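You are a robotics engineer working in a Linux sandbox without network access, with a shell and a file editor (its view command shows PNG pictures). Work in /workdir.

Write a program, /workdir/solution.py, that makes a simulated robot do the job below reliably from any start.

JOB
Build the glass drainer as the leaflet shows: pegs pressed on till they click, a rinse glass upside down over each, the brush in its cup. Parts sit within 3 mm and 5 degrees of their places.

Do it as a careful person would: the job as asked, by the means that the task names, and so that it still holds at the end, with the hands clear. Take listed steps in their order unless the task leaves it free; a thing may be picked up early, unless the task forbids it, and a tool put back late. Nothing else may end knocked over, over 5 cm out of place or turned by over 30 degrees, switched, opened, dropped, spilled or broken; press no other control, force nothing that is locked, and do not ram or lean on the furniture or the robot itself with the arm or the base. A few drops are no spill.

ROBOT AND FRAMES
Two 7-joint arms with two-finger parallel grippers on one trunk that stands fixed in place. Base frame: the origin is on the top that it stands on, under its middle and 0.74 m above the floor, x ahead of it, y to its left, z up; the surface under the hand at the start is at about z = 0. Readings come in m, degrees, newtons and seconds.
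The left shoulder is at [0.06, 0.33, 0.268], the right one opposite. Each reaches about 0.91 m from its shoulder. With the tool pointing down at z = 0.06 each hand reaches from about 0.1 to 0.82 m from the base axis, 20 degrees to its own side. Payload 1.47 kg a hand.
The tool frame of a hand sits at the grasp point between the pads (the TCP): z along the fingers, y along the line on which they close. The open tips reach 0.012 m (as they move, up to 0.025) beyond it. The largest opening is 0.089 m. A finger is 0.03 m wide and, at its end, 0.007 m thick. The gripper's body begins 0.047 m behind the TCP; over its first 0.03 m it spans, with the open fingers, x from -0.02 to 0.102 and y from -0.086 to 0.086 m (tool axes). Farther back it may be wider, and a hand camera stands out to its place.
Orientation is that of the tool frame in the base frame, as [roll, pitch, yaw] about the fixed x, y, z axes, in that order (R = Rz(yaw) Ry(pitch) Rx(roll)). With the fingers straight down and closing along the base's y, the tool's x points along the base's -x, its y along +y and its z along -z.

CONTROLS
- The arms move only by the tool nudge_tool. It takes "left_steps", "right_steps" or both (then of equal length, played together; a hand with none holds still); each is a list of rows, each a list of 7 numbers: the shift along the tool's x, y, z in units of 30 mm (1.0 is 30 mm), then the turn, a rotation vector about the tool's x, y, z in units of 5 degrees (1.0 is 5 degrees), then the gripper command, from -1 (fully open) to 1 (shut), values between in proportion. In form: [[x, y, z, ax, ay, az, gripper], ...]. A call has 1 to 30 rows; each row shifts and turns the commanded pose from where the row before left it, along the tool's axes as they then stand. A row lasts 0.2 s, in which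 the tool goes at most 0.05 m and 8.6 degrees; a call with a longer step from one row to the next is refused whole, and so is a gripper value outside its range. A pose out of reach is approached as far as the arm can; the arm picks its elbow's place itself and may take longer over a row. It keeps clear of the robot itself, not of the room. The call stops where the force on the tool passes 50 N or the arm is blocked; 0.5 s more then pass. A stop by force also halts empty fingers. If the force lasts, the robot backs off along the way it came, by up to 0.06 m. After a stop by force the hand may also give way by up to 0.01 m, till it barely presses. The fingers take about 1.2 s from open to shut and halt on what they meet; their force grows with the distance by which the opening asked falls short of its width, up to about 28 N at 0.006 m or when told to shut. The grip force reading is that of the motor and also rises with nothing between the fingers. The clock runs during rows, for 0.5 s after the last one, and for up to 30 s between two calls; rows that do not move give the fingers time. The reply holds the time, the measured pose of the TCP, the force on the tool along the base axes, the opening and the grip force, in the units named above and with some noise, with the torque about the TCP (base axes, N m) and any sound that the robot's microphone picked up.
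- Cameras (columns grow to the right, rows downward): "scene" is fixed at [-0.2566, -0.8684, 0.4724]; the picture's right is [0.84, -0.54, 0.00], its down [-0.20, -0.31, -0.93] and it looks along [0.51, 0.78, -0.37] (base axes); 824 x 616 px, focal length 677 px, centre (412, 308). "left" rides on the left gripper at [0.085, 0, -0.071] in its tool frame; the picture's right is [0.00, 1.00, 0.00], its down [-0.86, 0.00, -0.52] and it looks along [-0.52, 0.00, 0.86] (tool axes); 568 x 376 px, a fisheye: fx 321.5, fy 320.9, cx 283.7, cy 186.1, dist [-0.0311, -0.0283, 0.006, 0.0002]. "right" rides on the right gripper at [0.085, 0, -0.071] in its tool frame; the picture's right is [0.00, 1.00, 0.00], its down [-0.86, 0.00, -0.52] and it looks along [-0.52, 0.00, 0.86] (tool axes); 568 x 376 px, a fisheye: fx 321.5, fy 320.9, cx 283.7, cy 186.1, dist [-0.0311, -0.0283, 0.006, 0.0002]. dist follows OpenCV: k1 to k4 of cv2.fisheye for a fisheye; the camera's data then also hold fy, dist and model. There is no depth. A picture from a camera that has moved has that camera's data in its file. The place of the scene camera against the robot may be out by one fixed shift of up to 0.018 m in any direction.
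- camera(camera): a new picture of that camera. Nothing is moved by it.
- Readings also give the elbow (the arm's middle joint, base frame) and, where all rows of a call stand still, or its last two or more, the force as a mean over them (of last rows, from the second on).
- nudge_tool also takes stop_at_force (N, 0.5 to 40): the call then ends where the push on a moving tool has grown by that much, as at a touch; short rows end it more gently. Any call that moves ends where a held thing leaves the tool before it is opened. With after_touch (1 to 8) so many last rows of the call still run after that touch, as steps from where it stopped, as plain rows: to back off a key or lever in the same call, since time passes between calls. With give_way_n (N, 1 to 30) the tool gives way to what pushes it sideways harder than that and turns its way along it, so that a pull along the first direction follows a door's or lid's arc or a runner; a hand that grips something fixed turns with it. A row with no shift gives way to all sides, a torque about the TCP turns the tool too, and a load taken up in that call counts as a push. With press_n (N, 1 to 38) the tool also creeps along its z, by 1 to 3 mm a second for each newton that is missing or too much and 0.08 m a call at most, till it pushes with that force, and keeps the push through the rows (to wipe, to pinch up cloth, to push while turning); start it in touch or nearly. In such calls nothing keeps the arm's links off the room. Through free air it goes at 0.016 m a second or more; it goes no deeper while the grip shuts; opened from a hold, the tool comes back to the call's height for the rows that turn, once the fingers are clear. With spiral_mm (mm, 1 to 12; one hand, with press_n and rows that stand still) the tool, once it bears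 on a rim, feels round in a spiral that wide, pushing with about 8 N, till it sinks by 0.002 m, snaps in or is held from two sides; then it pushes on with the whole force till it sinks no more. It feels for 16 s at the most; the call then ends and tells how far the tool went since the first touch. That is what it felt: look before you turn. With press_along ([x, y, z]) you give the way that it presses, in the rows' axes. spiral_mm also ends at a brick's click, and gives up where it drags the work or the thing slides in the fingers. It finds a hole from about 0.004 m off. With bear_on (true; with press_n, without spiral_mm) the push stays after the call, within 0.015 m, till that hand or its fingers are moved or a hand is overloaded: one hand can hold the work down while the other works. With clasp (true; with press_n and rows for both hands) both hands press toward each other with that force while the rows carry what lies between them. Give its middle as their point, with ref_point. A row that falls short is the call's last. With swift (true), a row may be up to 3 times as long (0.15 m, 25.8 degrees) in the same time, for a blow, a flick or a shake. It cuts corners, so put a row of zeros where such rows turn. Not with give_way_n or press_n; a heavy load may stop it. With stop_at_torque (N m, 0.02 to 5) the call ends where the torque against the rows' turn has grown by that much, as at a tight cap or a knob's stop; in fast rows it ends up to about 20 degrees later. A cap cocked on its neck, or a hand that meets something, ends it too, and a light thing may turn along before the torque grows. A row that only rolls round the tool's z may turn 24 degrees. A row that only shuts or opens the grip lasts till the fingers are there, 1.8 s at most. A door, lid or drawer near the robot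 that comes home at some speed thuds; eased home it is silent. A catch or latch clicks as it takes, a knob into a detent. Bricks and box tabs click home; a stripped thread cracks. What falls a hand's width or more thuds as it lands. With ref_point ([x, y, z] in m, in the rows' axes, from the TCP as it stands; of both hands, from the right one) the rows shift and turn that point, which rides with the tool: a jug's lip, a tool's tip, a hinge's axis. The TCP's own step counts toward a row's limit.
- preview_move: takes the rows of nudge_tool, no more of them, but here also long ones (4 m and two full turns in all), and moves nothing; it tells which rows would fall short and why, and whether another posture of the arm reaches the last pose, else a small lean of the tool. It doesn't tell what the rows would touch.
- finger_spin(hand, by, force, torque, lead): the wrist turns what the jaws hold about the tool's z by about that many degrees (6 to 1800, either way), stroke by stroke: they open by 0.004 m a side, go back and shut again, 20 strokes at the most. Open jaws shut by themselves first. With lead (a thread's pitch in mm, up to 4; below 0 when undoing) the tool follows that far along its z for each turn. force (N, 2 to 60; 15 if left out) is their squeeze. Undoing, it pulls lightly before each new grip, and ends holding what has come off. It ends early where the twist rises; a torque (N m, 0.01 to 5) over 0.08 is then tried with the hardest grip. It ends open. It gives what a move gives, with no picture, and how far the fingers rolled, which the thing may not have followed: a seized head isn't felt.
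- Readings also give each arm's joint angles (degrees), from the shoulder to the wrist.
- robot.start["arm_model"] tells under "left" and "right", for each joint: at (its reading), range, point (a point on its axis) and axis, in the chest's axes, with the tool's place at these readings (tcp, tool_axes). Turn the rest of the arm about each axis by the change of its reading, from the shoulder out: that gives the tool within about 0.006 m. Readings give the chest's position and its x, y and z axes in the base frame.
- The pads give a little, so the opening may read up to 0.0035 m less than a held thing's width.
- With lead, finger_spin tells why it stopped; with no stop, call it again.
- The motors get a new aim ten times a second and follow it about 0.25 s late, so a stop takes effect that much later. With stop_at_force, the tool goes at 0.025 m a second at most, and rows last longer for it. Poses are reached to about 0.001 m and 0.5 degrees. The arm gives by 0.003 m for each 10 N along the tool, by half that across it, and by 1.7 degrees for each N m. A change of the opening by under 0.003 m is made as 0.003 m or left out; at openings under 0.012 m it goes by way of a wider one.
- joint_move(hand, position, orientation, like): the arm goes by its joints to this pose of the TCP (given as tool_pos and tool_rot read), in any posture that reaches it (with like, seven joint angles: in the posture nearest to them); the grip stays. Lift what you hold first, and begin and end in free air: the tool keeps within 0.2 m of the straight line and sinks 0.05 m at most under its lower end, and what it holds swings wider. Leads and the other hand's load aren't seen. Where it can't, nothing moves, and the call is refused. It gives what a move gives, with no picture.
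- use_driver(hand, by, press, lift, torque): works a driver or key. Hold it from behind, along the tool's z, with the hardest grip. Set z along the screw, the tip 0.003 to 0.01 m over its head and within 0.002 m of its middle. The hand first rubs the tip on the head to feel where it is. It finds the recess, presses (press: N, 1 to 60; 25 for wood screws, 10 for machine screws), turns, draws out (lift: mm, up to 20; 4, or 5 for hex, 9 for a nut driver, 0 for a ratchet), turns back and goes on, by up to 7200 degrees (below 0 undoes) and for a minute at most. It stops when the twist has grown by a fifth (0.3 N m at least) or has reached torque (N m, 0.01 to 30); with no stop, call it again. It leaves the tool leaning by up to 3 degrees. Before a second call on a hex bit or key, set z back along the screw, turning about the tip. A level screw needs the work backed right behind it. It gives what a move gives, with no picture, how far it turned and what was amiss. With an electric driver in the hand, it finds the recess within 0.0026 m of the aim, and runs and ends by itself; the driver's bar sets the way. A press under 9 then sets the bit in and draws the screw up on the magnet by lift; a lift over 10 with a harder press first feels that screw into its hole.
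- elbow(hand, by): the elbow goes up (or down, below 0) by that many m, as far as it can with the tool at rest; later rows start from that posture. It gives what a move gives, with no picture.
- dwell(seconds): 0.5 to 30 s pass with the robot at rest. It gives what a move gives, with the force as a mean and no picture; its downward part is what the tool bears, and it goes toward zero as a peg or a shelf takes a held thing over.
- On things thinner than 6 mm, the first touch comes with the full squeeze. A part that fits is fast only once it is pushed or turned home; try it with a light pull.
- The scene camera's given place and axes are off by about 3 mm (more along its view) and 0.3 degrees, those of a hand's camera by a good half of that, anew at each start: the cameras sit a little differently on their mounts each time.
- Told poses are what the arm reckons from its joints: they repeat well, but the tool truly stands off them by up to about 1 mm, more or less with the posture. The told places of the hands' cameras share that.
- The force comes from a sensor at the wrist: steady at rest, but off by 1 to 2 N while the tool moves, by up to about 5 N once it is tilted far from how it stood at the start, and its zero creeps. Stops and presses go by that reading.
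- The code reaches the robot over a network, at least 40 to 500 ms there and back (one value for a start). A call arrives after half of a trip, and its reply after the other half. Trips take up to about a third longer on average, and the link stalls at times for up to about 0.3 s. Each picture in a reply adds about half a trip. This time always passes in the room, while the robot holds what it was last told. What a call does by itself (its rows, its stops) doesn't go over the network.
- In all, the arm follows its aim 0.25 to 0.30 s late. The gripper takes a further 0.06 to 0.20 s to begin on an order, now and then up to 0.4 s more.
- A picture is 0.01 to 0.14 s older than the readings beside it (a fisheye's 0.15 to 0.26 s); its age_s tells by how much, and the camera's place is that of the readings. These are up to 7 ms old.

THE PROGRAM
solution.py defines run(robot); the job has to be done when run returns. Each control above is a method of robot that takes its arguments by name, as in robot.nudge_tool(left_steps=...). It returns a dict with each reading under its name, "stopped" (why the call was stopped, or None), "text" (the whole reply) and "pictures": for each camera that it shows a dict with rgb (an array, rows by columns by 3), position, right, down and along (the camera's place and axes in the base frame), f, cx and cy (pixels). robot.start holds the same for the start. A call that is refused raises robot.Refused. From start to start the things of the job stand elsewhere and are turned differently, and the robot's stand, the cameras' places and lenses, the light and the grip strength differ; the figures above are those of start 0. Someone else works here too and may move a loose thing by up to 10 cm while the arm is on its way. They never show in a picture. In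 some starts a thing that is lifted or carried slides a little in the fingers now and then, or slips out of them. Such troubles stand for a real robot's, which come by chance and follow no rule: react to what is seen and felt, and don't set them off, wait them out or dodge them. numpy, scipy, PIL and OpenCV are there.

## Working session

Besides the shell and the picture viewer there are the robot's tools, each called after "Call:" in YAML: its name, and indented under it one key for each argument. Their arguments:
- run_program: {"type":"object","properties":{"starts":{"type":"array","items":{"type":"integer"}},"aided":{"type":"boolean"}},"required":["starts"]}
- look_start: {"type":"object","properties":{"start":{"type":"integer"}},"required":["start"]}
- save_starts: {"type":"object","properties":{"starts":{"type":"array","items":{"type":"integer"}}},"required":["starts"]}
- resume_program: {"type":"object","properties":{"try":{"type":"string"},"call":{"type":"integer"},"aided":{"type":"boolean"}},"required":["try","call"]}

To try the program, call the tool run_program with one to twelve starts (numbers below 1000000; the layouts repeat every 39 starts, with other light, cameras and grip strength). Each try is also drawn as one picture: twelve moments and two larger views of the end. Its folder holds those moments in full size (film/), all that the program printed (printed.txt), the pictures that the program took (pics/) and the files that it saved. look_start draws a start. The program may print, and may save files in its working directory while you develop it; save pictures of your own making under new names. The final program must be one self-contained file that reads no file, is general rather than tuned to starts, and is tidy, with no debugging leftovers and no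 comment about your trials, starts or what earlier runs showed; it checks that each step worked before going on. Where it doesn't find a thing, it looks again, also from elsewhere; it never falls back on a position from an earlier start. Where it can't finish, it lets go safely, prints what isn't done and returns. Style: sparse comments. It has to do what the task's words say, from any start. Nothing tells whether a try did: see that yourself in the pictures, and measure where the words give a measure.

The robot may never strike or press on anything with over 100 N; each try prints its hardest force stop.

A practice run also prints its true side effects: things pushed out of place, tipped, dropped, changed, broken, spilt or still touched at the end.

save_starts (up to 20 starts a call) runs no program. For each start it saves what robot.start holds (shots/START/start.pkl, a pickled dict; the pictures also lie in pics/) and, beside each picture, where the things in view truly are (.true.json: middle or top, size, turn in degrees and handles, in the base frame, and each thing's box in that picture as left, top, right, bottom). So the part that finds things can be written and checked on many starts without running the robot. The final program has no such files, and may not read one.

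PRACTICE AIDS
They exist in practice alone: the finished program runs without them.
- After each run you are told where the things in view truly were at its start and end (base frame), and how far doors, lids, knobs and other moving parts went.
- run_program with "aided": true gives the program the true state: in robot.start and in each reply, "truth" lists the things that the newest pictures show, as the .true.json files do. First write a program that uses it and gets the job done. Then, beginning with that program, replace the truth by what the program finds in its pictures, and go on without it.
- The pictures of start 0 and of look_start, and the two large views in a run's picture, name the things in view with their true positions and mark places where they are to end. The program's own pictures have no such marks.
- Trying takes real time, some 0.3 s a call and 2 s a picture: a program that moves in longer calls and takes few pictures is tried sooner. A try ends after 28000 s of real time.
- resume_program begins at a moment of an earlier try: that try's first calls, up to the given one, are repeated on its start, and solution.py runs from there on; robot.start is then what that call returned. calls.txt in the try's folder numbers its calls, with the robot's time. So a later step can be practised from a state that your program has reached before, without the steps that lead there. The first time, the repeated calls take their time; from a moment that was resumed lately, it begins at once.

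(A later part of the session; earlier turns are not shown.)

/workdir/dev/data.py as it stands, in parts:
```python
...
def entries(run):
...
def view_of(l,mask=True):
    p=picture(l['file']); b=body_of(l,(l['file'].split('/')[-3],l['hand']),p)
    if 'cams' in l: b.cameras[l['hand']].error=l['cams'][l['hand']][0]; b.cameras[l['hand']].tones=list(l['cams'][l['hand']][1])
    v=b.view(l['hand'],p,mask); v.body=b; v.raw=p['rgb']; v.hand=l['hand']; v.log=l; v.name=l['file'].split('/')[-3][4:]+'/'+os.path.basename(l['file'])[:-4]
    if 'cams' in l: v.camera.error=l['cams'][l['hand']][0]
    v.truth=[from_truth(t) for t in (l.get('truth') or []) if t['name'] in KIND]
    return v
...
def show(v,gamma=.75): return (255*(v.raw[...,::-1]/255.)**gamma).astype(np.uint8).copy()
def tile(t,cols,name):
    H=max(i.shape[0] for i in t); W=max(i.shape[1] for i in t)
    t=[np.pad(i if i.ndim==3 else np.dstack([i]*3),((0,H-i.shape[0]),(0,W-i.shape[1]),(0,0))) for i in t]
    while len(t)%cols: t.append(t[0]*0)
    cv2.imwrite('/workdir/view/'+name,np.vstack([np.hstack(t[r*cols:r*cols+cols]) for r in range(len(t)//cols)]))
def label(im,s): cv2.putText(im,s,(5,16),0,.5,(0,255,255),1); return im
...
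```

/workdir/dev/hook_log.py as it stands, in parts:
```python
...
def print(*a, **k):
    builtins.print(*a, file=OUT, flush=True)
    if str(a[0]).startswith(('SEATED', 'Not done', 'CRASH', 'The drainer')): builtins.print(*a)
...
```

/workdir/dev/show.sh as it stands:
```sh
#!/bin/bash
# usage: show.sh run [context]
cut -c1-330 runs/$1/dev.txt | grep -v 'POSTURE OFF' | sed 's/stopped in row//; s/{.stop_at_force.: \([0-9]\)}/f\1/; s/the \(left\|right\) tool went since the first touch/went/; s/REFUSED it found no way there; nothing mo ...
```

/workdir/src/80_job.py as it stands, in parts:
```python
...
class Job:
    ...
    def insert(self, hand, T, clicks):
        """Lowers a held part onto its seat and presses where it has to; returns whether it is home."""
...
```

```bash
cd /workdir; dev/show.sh 022_start5 6 3 | head -150 | cut -c1-260
```

```text
== #55 t97 advance ('pan', 0)
  way left pan [0.516 0.57  0.009] tilt 0  cost 0.0
  #59 confirm pan ev 0.75 moved 1.7 0.2deg err[1.0, 0.5, -0.5] 0.3deg
  #62 confirm pan ev 0.73 moved 0.1 0.0deg err[0.9, 0.5, -0.5] 0.3deg
  #64 t115 clasp pan 0.084 [0.517 0.571 0.016]
#69 t122 joint l swing_to<travel  p[0.5265, 0.4038, 0.1949] F[2.4, -11.9, 0.6] w0.0536 heard: thud stopped (left hand): the held thing left the tool
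MISHAP the pan slipped from the left hand
== #73 t126 advance ('pan', 0)
  way left pan [0.537 0.508 0.008] tilt 0  cost 0.0
  #78 confirm pan ev 0.78 moved 0.3 0.0deg err[1.0, 0.9, -0.5] 0.3deg
--
#223 t384 nudge l lower<insert f4 p[0.4124, 0.1857, 0.0911] F[-0.3, 0.0, -0.7] w0.0168  3 (left hand): touch
#224 t388 nudge l insert<seat {'press_n': 30, 'spiral_mm': 4} p[0.4118, 0.186, 0.0766] F[-0.2, 0.3, 0.5] w0.0168 went: [-0.0005, 0.0, -0.0121] heard: snap  3 (left hand): it sank and bears again, or is held from two sides
  inserted True 0.3
  #232 inspect match 0.85 err[-0.4, 0.4, -15.0] 0.1deg
== #232 t397 advance ('peg', 0)
  way right peg [0.309 0.224 0.014] tilt 15 stop [ 0.41 -0.29] cost 4.1
MISHAP the right arm finds no free way
== #236 t438 advance ('peg', 0)
  way left peg [0.309 0.224 0.014] tilt 15 stop [ 0.2  -0.14] cost 5.3
  #242 confirm peg ev 0.99 moved 1.9 0.1deg err[-0.0, -1.7, 0.3] tilt 102/102
--
#288 t521 nudge l lower<insert f4 p[0.4609, 0.2346, 0.0906] F[-0.7, 0.3, -0.2] w0.0168  3 (left hand): touch
#289 t525 nudge l insert<seat {'press_n': 30, 'spiral_mm': 4} p[0.4606, 0.2347, 0.077] F[-0.7, -0.6, 0.5] w0.0168 went: [0.0, 0.0003, -0.0121] heard: snap  3 (left hand): it sank and bears again, or is held from two sides
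  inserted True 0.6
  #297 inspect match 0.83 err[0.0, 0.9, -15.0] 0.1deg
== #297 t534 advance ('glass', 2)
  way right glass [0.221 0.056 0.036] tilt 0 second cost 0.0
MISHAP the glass is not where it was
  #307 confirm glass ev -1.00 moved 0.0 0.0deg err[-50.3, 86.9, 0.0] tilt 0/0
== #307 t572 advance ('glass', 2)
  way left glass [ 0.39  -0.147  0.036] tilt 0 second cost 0.0
--
== #366 t679 advance ('glass', 1)
  way right glass [0.127 0.127 0.036] tilt 0 second cost 0.0
  #374 confirm glass ev 0.99 moved 0.4 0.0deg err[0.1, 0.4, 0.0] tilt 0/0
  #377 confirm glass ev 0.99 moved 0.1 0.0deg err[0.1, 0.5, 0.0] tilt 0/0
  #379 t713 clasp glass 0.056 [0.128 0.128 0.07 ]
#383 t721 joint r swing_to<travel  p[0.1267, 0.1273, 0.2485] F[0.2, -0.3, -0.8] w0.0176 heard: thud stopped (right hand): the held thing left the tool
MISHAP the glass slipped from the right hand
  #394 inspect match 0.81 err[-0.5, 0.6, -15.0] 0.1deg g2 [-0.5, -0.0] true [0.0, 0.0]
#409 searched 3 ba[0.397,0.17] le[0.636,0.077] br[0.316,-0.06] gl[0.271,-0.031] gl86[0.052,0.074] missing []
== #409 t768 advance ('glass', 1)
  way right glass [ 0.271 -0.031  0.036] tilt 15 second cost 0.8
  #414 confirm glass ev 0.88 moved 0.3 0.0deg err[0.5, 0.3, 0.0] tilt 0/0
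--
  #440 hold glass moved [-0.1, -0.0, -0.3] 0.1deg err[0.2, 0.8, -0.4] tilt 180/180 was err[0.3, 0.9, -0.7] tilt 180/180
  #440 base moved [0.3, -0.3, 0.0] 0.2deg match 0.81 err[-0.2, 0.3, -15.0] 0.2deg
#444 t835 nudge l lower<insert f3 p[0.412, 0.1853, 0.0927] F[-0.7, -0.5, -0.6] w0.0504  7 (left hand): touch
  inserted True 0.9
  #452 inspect match 0.84 err[-0.3, 0.5, -15.0] 0.1deg g2 [-0.2, -0.1] true [0.0, 0.0] g1 [0.1, 0.4] true [0.7, 0.7]
== #452 t845 advance ('glass', 0)
MISHAP no glass was found that can be brought to the base
  #462 inspect match 0.88 err[-0.1, 0.7, -15.0] 0.2deg g2 [-0.2, 0.3] true [0.0, 0.0] g1 [-0.1, 0.6] true [0.7, 0.7]
#472 searched 3 ba[0.397,0.17] le[0.634,0.08] br[0.318,-0.06] gl86[0.057,0.077] missing []
== #472 t874 advance ('glass', 0)
MISHAP no glass was found that can be brought to the base
  #481 inspect match 0.87 err[-0.1, 0.8, -15.0] 0.1deg g2 [-0.1, 0.1] true [0.0, 0.0] g1 [0.6, 0.8] true [0.7, 0.7]
#484 searched 1 ba[0.397,0.17] le[0.637,0.076] br[0.318,-0.06] gl86[0.053,0.071] missing []
== #484 t890 advance ('glass', 0)
MISHAP no glass was found that can be brought to the base
  #494 inspect match 0.87 err[-0.3, 0.8, -15.0] 0.2deg g2 [-0.1, 0.3] true [0.0, 0.0] g1 [0.1, 0.7] true [0.7, 0.7]
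#509 searched 4 ba[0.397,0.17] le[0.636,0.078] br[0.318,-0.06] gl86[0.055,0.078] missing []
== #509 t926 advance ('glass', 0)
MISHAP no glass was found that can be brought to the base
  #518 inspect match 0.84 err[-0.1, 1.0, -15.0] 0.1deg g2 [-0.2, 0.2] true [0.0, 0.0] g1 [0.5, 0.7] true [0.7, 0.7]
#570 searched 10 ba[0.397,0.169] le[0.636,0.078] br[0.318,-0.06] gl86[0.054,0.077] pe[-0.018,-0.328] missing []
== #570 t1019 advance ('glass', 0)
MISHAP no glass was found that can be brought to the base
  #581 inspect match 0.87 err[-0.3, 0.5, -15.0] 0.2deg g2 [-0.4, -0.2] true [0.0, 0.0] g1 [0.3, 0.5] true [0.7, 0.7]
#598 searched 5 ba[0.397,0.17] le[0.636,0.078] br[0.318,-0.06] pe[-0.018,-0.328] gl86[0.057,0.069] missing []
== #598 t1059 advance ('glass', 0)
MISHAP no glass was found that can be brought to the base
  #608 inspect match 0.88 err[-0.3, 1.0, -15.0] 0.1deg g2 [-0.1, 0.1] true [0.0, 0.0] g1 [0.6, 0.8] true [0.7, 0.7]
#611 searched 1 ba[0.397,0.17] le[0.636,0.078] br[0.318,-0.06] pe[-0.018,-0.328] gl86[0.053,0.071] missing []
== #611 t1078 advance ('glass', 0)
MISHAP no glass was found that can be brought to the base
  #621 inspect match 0.87 err[-0.1, 0.6, -15.0] 0.1deg g2 [-0.2, 0.3] true [0.0, 0.0] g1 [-0.2, 0.7] true [0.7, 0.7]
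#635 searched 4 ba[0.396,0.17] le[0.636,0.078] br[0.318,-0.06] pe[-0.018,-0.328] gl86[0.054,0.078] missing []
== #635 t1113 advance ('glass', 0)
MISHAP no glass was found that can be brought to the base
  #645 inspect match 0.84 err[-0.6, 0.2, -15.0] 0.0deg g2 [-0.5, 0.4] true [0.0, 0.0] g1 [0.5, 1.0] true [0.7, 0.7]
#655 searched 2 ba[0.397,0.17] le[0.636,0.078] br[0.318,-0.06] pe[-0.018,-0.328] gl86[0.046,0.072] missing []
== #655 t1142 advance ('glass', 0)
MISHAP no glass was found that can be brought to the base
  #664 inspect match 0.85 err[-0.1, 0.3, -15.0] 0.0deg g2 [-0.4, 0.1] true [0.0, 0.0] g1 [0.3, 0.8] true [0.7, 0.7]
#667 searched 1 ba[0.396,0.17] le[0.636,0.078] br[0.318,-0.06] pe[-0.018,-0.328] gl86[0.053,0.073] missing []
== #667 t1160 advance ('glass', 0)
MISHAP no glass was found that can be brought to the base
  #676 inspect match 0.85 err[-0.5, -0.0, -15.0] 0.1deg g2 [-0.4, 0.3] true [0.0, 0.0] g1 [0.5, 1.0] true [0.7, 0.7]
#712 searched 9 ba[0.396,0.17] le[0.636,0.078] br[0.318,-0.06] gl86[0.059,0.068] missing []
== #712 t1225 advance ('glass', 0)
  way right glass [0.059 0.068 0.026] tilt 20 stop [0.21 0.03] cost 11.2
  #717 confirm glass ev 0.40 moved 7.0 9.9deg err[-10.2, -4.3, -13.9] tilt 86/48
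MISHAP the glass is not where it was
  #720 confirm glass ev -0.50 moved 0.0 0.0deg err[-10.2, -4.3, -13.9] tilt 86/48
== #721 t1245 advance ('glass', 0)
MISHAP no glass was found that can be brought to the base
Not done: glass 3, brush 1 (no glass was found that can be brought to the base)
SEATED 6 calls 721 pictures 143 wall 2403 cpu 320
```

```bash
cd /workdir; cat > /tmp/v.py <<'E'
import sys; sys.path.insert(0,'/workdir/dev')
from data import *
L=entries('022_start5'); t=[]
for l in L:
    if l['n'] in (386,387,388,717,720) or 395<=l['n']<=409 or l['n']==377:
        v=view_of(l); t.append(label(show(v),str(l['n'])))
print([o for o in L[-1]['truth'] if o['name']=='rinse glass'])
tile(t[:9],3,'g5.png')
E
python3 /tmp/v.py; sed -n '379,385p' runs/022_start5/calls.txt | cut -c1-300; grep -h -B1 'slipped' runs/0{19,22}*/dev.txt | grep '^#' | cut -c1-150
```

```text
[{'name': 'rinse glass', 'centre': [0.362, 0.136, 0.062], 'size': [0.057, 0.056, 0.072], 'yaw': -151.0, 'tilt': 180, 'foot_top_z': [0.026, 0.098]}, {'name': 'rinse glass', 'centre': [0.061, 0.073, 0.04], 'size': [0.057, 0.056, 0.072], 'yaw': 92.0, 'tilt': 48, 'foot_top_z': [-0.013, 0.093]}, {'name': 'rinse glass', 'centre': [0.412, 0.184, 0.062], 'size': [0.057, 0.056, 0.072], 'yaw': -33.0, 'tilt': 180, 'foot_top_z': [0.026, 0.098]}]
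379 712.6 s nudge_tool
380 714.1 s nudge_tool
381 719.5 s joint_move
382 720.7 s joint_move
383 721.3 s joint_move
384 722.7 s nudge_tool
385 731.2 s joint_move
#226 t356 nudge r take<build  p[0.2997, 0.3943, 0.1017] F[-0.6, 0.8, -1.1] w0.0 stopped in row 4 (right hand): the held thing left the tool
#287 t466 joint l swing_to<<genexpr>  p[0.4044, 0.3675, 0.2119] F[0.5, -0.5, 0.2] w0.0 heard: thud stopped (left hand): the held thing left the tool
#330 t529 nudge l take<build  p[0.3581, 0.4609, 0.1264] F[0.2, -0.2, 0.2] w0.0 stopped in row 4 (left hand): the held thing left the tool
#376 t615 joint r swing_to<<genexpr>  p[0.3652, 0.136, 0.167] F[-0.1, -0.5, -0.8] w0.0048 stopped (right hand): the held thing left the tool
#499 t803 joint r swing_to<<genexpr>  p[0.1275, 0.1276, 0.1447] F[0.1, -0.8, -0.9] w0.0 stopped (right hand): the held thing left the tool
#209 t333 joint l swing_to<<genexpr>  p[0.2998, 0.0881, 0.2285] F[0.0, -0.3, -0.2] w0.0 heard: thud stops so far: 1, the hardest at 50 N stopped (left
#237 t383 joint r swing_to<<genexpr>  p[0.3002, 0.1098, 0.2146] F[-0.7, 0.4, 0.1] w0.0 heard: thud stops so far: 1, the hardest at 50 N stopped (right
#291 t542 joint l swing_to<travel  p[0.2995, 0.0092, 0.249] F[-0.7, 0.2, -0.1] w0.0228 heard: thud stopped (left hand): the held thing left the tool
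#138 t297 joint l swing_to<travel  p[0.4908, 0.2206, 0.2462] F[-0.2, -2.7, 1.5] w0.0 heard: thud stopped (left hand): the held thing left the tool
#215 t478 joint l swing_to<travel  p[0.6086, 0.471, 0.1953] F[0.1, 0.5, 0.1] w0.0 stopped (left hand): the held thing left the tool
#400 t904 nudge r take<build  p[0.0565, 0.1286, 0.1447] F[-1.7, 1.0, 0.1] w0.036 stopped in row 4 (right hand): the held thing left the tool
#69 t122 joint l swing_to<travel  p[0.5265, 0.4038, 0.1949] F[2.4, -11.9, 0.6] w0.0536 heard: thud stopped (left hand): the held thing left the tool
#383 t721 joint r swing_to<travel  p[0.1267, 0.1273, 0.2485] F[0.2, -0.3, -0.8] w0.0176 heard: thud stopped (right hand): the held thing left the tool
#149 t266 joint r swing_to<travel  p[0.3509, 0.0552, 0.2366] F[5.4, -3.6, 2.3] w0.0 heard: thud stopped (right hand): the held thing left the tool
#302 t592 joint l swing_to<travel  p[0.1966, -0.0526, 0.0882] F[-0.1, -1.1, -0.2] w0.0 stopped (left hand): the held thing left the tool
```

View /workdir/view/g5.png

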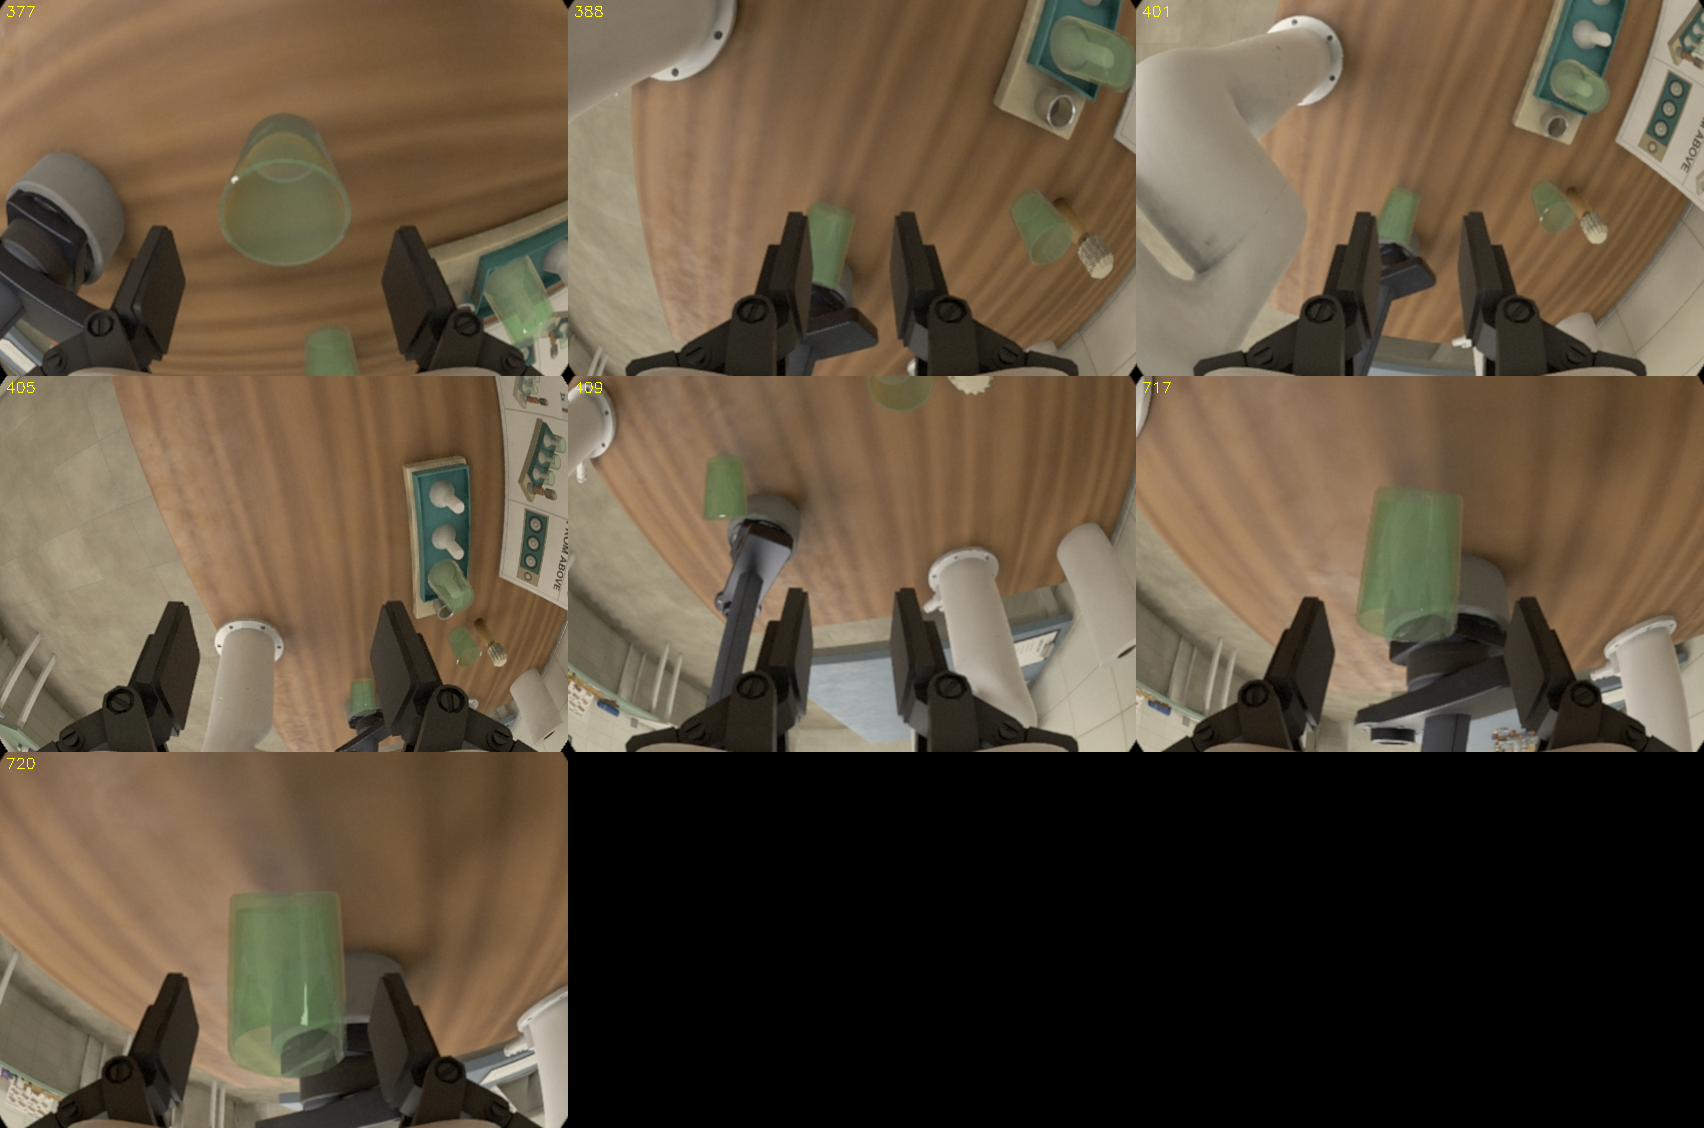

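```bash
cd /workdir; dev/show.sh 022_start19 7 1 | cut -c1-300 | head -70
```

```text
  inserted False 28.0
  #97 hold pan moved [0.2, 0.0, 6.5] 2.3deg err[0.2, 1.1, -2.4] 0.1deg was err[0.2, 1.0, 4.2] -0.2deg
  #97 base moved [0.0, 0.0, 0.0] 0.0deg match -1 err[-1.0, 1.2, -15.0] -0.2deg
#100 t204 nudge l lower<insert f4 p[0.2345, 0.1504, 0.0712] F[0.2, 0.4, -0.9] w0.084  2 (left hand): touch
#101 t208 nudge l insert<seat {'press_n': 7} p[0.2351, 0.1494, 0.0683] F[-0.7, 1.2, 5.3] w0.084 
#102 t224 nudge l insert<seat {'press_n': 8, 'spiral_mm': 4} p[0.2344, 0.1473, 0.0684] F[1.6, 2.1, 6.8] w0.084 went: [-0.0009, -0.0021, -0.0002]
  inserted False 21.2
MISHAP the pan did not go home
  #104 eased left [ 0. -0. 30.] 0.009 -> 0.039
--
  #144 t289 clasp pan 0.084 [ 0.3   -0.2    0.016]
  #153 hold pan moved [-3.2, -0.5, 4.6] 0.3deg err[-1.6, -1.0, -0.1] 0.0deg was err[1.0, 0.9, 4.5] -0.1deg
  #153 base moved [0.0, 0.0, 0.0] 0.0deg match -1 err[0.1, -1.0, -15.0] -0.0deg
#156 t304 nudge r lower<insert f4 p[0.271, 0.1878, 0.0622] F[-0.4, -0.1, -0.9] w0.084  3 (right hand): touch
#157 t308 nudge r insert<seat {'press_n': 7} p[0.2715, 0.1876, 0.0583] F[-1.7, -1.4, -1.2] w0.084 
#158 t326 nudge r insert<seat {'press_n': 8, 'spiral_mm': 4} p[0.271, 0.1811, 0.0399] F[-0.8, 8.7, 4.3] w0.084 went: [-0.0006, -0.0063, -0.0022]
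  inserted True -2.8
MISHAP the right arm stopped short
  #168 inspect match 0.88 err[0.3, 0.6, -15.0] -0.4deg
#188 searched 4 ba[0.255,0.166] pe[0.384,0.32] pe[0.439,0.27] le[0.519,0.064] pe[0.233,0.339] gl[0.016,0.17] gl[0.132,-0.076] br[0.134,-0.203] gl[0.149,0.229] missing []
== #188 t375 advance ('peg', 2)
--
  #392 base moved [-0.5, 1.2, 0.0] 0.1deg match 0.83 err[0.3, 0.3, -15.0] 0.0deg
#395 t766 nudge l lower<insert f4 p[0.3205, 0.2306, 0.0901] F[-0.8, 0.7, -0.4] w0.0167  3 (left hand): touch
#396 t770 nudge l insert<seat {'press_n': 30, 'spiral_mm': 4} p[0.3205, 0.2306, 0.0757] F[-0.3, 0.6, 0.1] w0.0167 went: [-0.0007, 0.0003, -0.013] heard: snap  3 (left hand): it sank and bears again, or is held from two sides
  inserted True -1.5
  #404 inspect match 0.81 err[0.6, 0.2, -15.0] -0.2deg
== #404 t781 advance ('glass', 2)
  way right glass [0.016 0.17  0.036] tilt 0 second cost 0.6
MISHAP the right arm finds no free way
== #406 t801 advance ('glass', 2)
  way right glass [0.016 0.17  0.036] tilt 0 second cost 0.6
MISHAP the right arm finds no free way
== #407 t816 advance ('glass', 2)
  way right glass [0.016 0.17  0.036] tilt 0 second cost 0.6
  #419 confirm glass ev 0.99 moved 0.6 0.0deg err[0.6, 1.9, 0.0] tilt 0/0
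  #422 confirm glass ev 0.98 moved 0.2 0.0deg err[0.5, 1.9, 0.0] tilt 0/0
  #424 t862 clasp glass 0.0564 [0.016 0.171 0.07 ]
#434 REFUSED {'hand': 'left', 'position': [-0.079, 0.464, 0.6], 'orientation': [122.721, -64.705, 143.968], 'like': [114.965, -46.578, 4.91, 124.015, 88.725, 157.323, -67.985]} [[131.8, -33.8, 5.8, 104.6, 45.6, 134.3, -51.5], [80.7, -14.1, -0.2, 155.2, -124.4, 51.8, -141.2]]
MISHAP the left arm did not get where it was sent
  #444 hold glass moved [0.0, -0.1, 0.4] 0.1deg err[1.8, -0.9, 0.7] tilt 0/1 was err[1.8, -0.7, 1.2] tilt 0/1
#448 t907 nudge r lower<set_down f3 p[0.3205, -0.1995, 0.0708] F[0.2, 0.7, 0.3] w0.0559  6 (right hand): touch
== #452 t911 advance ('glass', 2)
  way left glass [ 0.32  -0.2    0.036] tilt 0 second cost 0.0
  #465 confirm glass ev 0.98 moved 3.1 0.0deg err[-0.4, 1.3, 0.0] tilt 0/0
  #468 confirm glass ev 0.97 moved 0.5 0.0deg err[-0.3, 0.9, 0.0] tilt 0/0
  #470 t956 clasp glass 0.0564 [ 0.318 -0.197  0.07 ]
MISHAP the right arm finds no free way
  #485 hold glass moved [-0.5, -0.0, 1.2] 0.3deg err[0.6, 1.5, -0.8] tilt 0/1 was err[0.1, 1.4, 0.4] tilt 0/1
```

```bash
cd /workdir; dev/show.sh 022_start7 4 0 | cut -c1-330 | head -60; echo; dev/show.sh 022_start22 3 0 | cut -c1-300 | head -50; dev/show.sh 022_start13 3 0 | grep -B3 'did not' | cut -c1-300
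```

```text
  #213 inspect match 0.88 err[0.1, 0.2, -15.0] -0.0deg
== #213 t362 advance ('peg', 0)
  way right peg [0.152 0.25  0.014] tilt 20 stop [ 0.24 -0.16] cost 10.1
#221 REFUSED {'hand': 'right', 'position': [0.172, 0.273, 0.107], 'orientation': [-165.527, 14.544, 79.782], 'like': [71.045, 49.604, 5.854, 63.108, 8.96, 83.006, -4.786]} [[143.5, -20.1, 4.2, 84.9, 1.7, 110.0, 59.3], [48.9, 15.0, 4.9, 73.8, 4.0, 96.6, -56.8]]
MISHAP the right arm did not get where it was sent
--
  way right peg [0.152 0.25  0.014] tilt 14 stop [ 0.33 -0.27] cost 9.5
  #229 confirm peg ev 0.83 moved 1.8 1.0deg err[1.3, 0.1, 0.3] tilt 102/102
  #232 confirm peg ev 0.77 moved 0.2 0.1deg err[1.4, 0.3, 0.3] tilt 102/102
#233 t422 nudge r take<build f6 p[0.1594, 0.2589, 0.04] F[0.0, -0.1, -0.5] w0.03 right hand out of reach, approached as far as the arm can: row 3 (row 3: the arm would meet the robot's body
MISHAP the right arm stopped short
== #235 t424 advance ('peg', 0)
MISHAP no peg was found that can be brought to the base
== #240 t430 advance ('peg', 0)
  way right peg [0.152 0.248 0.014] tilt 20 stop [ 0.24 -0.16] cost 10.0
#247 REFUSED {'hand': 'right', 'position': [0.172, 0.272, 0.136], 'orientation': [-165.526, 14.544, 80.955], 'like': [75.494, 48.356, -1.907, 60.085, 14.071, 87.85, -7.623]} [[37.8, -20.1, 1.6, 85.0, 0.5, 110.0, 55.2], [67.5, 34.8, 5.1, 79.0, 14.7, 71.5, -8.4]]
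MISHAP the right arm did not get where it was sent
--
  way right peg [0.152 0.248 0.014] tilt 14 stop [ 0.33 -0.27] cost 9.4
  #254 confirm peg ev 0.87 moved 0.7 0.0deg err[1.3, 0.1, 0.3] tilt 102/102
  #257 confirm peg ev 0.76 moved 0.2 0.1deg err[1.5, 0.1, 0.3] tilt 102/102
#258 t482 nudge r take<build f6 p[0.159, 0.2581, 0.0389] F[-0.1, 0.1, -0.1] w0.03 right hand out of reach, approached as far as the arm can: row 3 (row 3: the arm would meet the robot's body
MISHAP the right arm stopped short
--
  inserted True 0.8
  #417 inspect match 0.92 err[-1.0, 1.5, -15.0] 0.1deg g2 [-0.5, -0.2] true [-0.7, 0.7]
== #417 t758 advance ('glass', 1)
  way left glass [ 0.031 -0.204  0.036] tilt 15 second cost 1.6
MISHAP the left arm finds no free way
--
  #434 confirm glass ev 0.98 moved 1.6 0.0deg err[0.7, 0.8, 0.0] tilt 0/0
  #437 confirm glass ev 0.94 moved 0.5 0.0deg err[1.2, 0.7, 0.0] tilt 0/0
  #439 t814 clasp glass 0.0564 [-0.005  0.194  0.074]
#452 REFUSED {'hand': 'left', 'position': [0.366, 0.142, 0.233], 'orientation': [48.841, 10.592, -43.752], 'like': [-2.653, 45.972, -0.056, 117.571, 66.785, 138.746, -56.108]} [[17.6, 28.0, -22.0, 113.3, 41.3, 133.4, -86.0], [67.6, -27.8, -10.4, 141.2, -4.0, 31.2, 16.5]]
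MISHAP the left arm did not get where it was sent
--
  way left glass [ 0.28  -0.2    0.036] tilt 15 second cost 0.8
  #484 confirm glass ev 0.97 moved 0.8 0.0deg err[0.0, -0.2, 0.0] tilt 0/0
  #487 confirm glass ev 0.97 moved 0.2 0.0deg err[-0.1, -0.1, 0.0] tilt 0/0
  #489 t907 clasp glass 0.0553 [ 0.281 -0.204  0.074]
MISHAP the right arm finds no free way
--
  #574 confirm glass ev 0.89 moved 1.5 0.0deg err[-0.2, -0.3, 0.0] tilt 0/0
  #577 confirm glass ev 0.87 moved 0.4 0.0deg err[-0.6, -0.4, 0.0] tilt 0/0
  #579 t1069 clasp glass 0.0564 [ 0.028 -0.202  0.074]
#586 REFUSED {'hand': 'left', 'position': [0.301, 0.188, 0.292], 'orientation': [50.8, -33.242, 23.691], 'like': [-20.832, 11.189, -4.353, 157.639, 71.509, 126.909, -118.011]} [[4.9, 3.8, -5.0, 142.0, 46.4, 112.8, -120.4], [144.3, -20.2, 3.8, 85.2, 1.4, 109.8, -9.8]]
MISHAP the right arm finds no free way
--
== #606 t1111 advance ('glass', 0)
  way right glass [ 0.281 -0.2    0.036] tilt 15 second cost 1.0
#612 REFUSED {'hand': 'right', 'position': [0.116, -0.257, 0.305], 'orientation': [147.487, 46.323, 53.611], 'like': [78.707, -34.128, 4.111, 142.059, -11.086, 124.862, 11.306]} [[20.7, -15.1, -0.4, 120.2, -0.1, 74.7, -124.1], [110.3, -42.1, 25.0, 140.3, -33.7, 157.0, -9.5]]
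#613 t1136 nudge r swing_to<travel  p[0.1161, -0.262, 0.316] F[0.0, -0.2, 0.0] w0.0803 right hand out of reach, approached as far as the arm can: row 11 (row 11: the arm would meet the robot's body
MISHAP the right arm did not get where it was sent

MISHAP the left arm finds no free way
MISHAP the left arm finds no free way
--
surveyed 20 pe[0.444,-0.263] pe[0.421,-0.062] le[0.621,-0.337] ba[0.31,-0.249] gl[0.194,-0.37] pa[0.286,0.08] gl[0.341,-0.527] gl[0.143,-0.23] pe[0.141,-0.132] br[0.208,-0.44] missing [] ['err[-1.1, 0.3, -15.0] -0.1deg']
== #99 t185 advance ('pan', 0)
  way left pan [0.286 0.08  0.009] tilt 0  cost 0.2
MISHAP the pan is not where it was
--
  #415 confirm glass ev 0.91 moved 0.5 0.0deg err[0.8, 1.2, 0.0] tilt 0/0
  #418 confirm glass ev 0.86 moved 0.3 0.0deg err[0.5, 1.3, 0.0] tilt 0/0
  #420 t757 clasp glass 0.0557 [ 0.148 -0.229  0.074]
MISHAP the right arm did not get where it was sent
--
  #502 inspect match 0.86 err[-0.9, 0.4, -15.0] 0.0deg g2 [-0.3, 0.1] true [-1.0, 0.0] g1 [-0.4, 0.3] true [-1.0, 0.0]
== #502 t886 advance ('glass', 0)
  way left glass [ 0.195 -0.37   0.036] tilt 30 second cost 2.0
MISHAP the glass is not where it was
  #508 confirm glass ev -0.50 moved 0.0 0.0deg err[0.6, 1.1, 0.0] tilt 0/0
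== #508 t898 advance ('glass', 0)
  way left glass [ 0.195 -0.37   0.036] tilt 30 second cost 2.0
MISHAP the glass is not where it was
  #511 confirm glass ev -0.50 moved 72.5 180.0deg err[-0.3, -4.4, 0.3] tilt 180/0
== #511 t905 advance ('glass', 0)
  way left glass [ 0.194 -0.375  0.036] tilt 15  cost 3.2
MISHAP the glass is not where it was
--
  #524 confirm glass ev 0.95 moved 0.1 0.0deg err[0.3, 1.2, 0.0] tilt 0/0
  #526 t929 clasp glass 0.0563 [ 0.201 -0.361  0.072]
#539 REFUSED {'hand': 'right', 'position': [0.424, -0.233, 0.172], 'orientation': [-50.088, 49.975, 43.298], 'like': [-27.158, 44.721, 5.43, 118.301, 64.073, 119.674, -14.02]} [[12.3, 12.0, 25.3, 115.3, 59.7, 55.2, 142.2], [-9.1, 24.6, -10.1, 102.1, 48.2, 118.2, -69.4]]
MISHAP the right arm did not get where it was sent
  #377 inspect match 0.84 err[-0.7, -0.7, -15.0] 0.2deg g2 [-0.1, -0.7] true [-0.7, -0.7]
== #377 t831 advance ('glass', 1)
  way right glass [0.056 0.129 0.036] tilt 0 second cost 0.1
MISHAP the right arm did not get where it was sent
```

```bash
cd /workdir; ls; wc -l src/*.py; ls dev; ls runs | tail -30; cp -r src /tmp/src_ctx6
```

```text
__pycache__
dev
pics
runs
shots
solution.py
src
start0
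view
   92 src/10_math.py
   95 src/20_kin.py
  205 src/30_parts.py
  144 src/40_space.py
  151 src/50_plan.py
  190 src/55_ways.py
  212 src/60_view.py
  184 src/65_body.py
  314 src/70_fit.py
  168 src/75_sight.py
  247 src/80_job.py
 2002 total
bias.py
bias2.py
brush.py
build.sh
bundle.py
caps.py
data.py
det.py
fk0.py
geo.py
hook_log.py
hook_x.py
insp.py
k.py
layouts.py
mini.py
mont.py
offline.py
reloc.py
res.pkl
resid.py
resid2.py
resid3.py
sheet.py
show.sh
single.py
summary.sh
top.py
015_start29
016_start29
017_start29
018_start2
019_start1
019_start10
019_start11
019_start16
019_start21
019_start29
019_start3
019_start4
019_start5
019_start6
019_start7
019_start9
020_start6
021_start0
022_start12
022_start13
022_start14
022_start15
022_start17
022_start18
022_start19
022_start22
022_start5
022_start6
022_start7
022_start8
```

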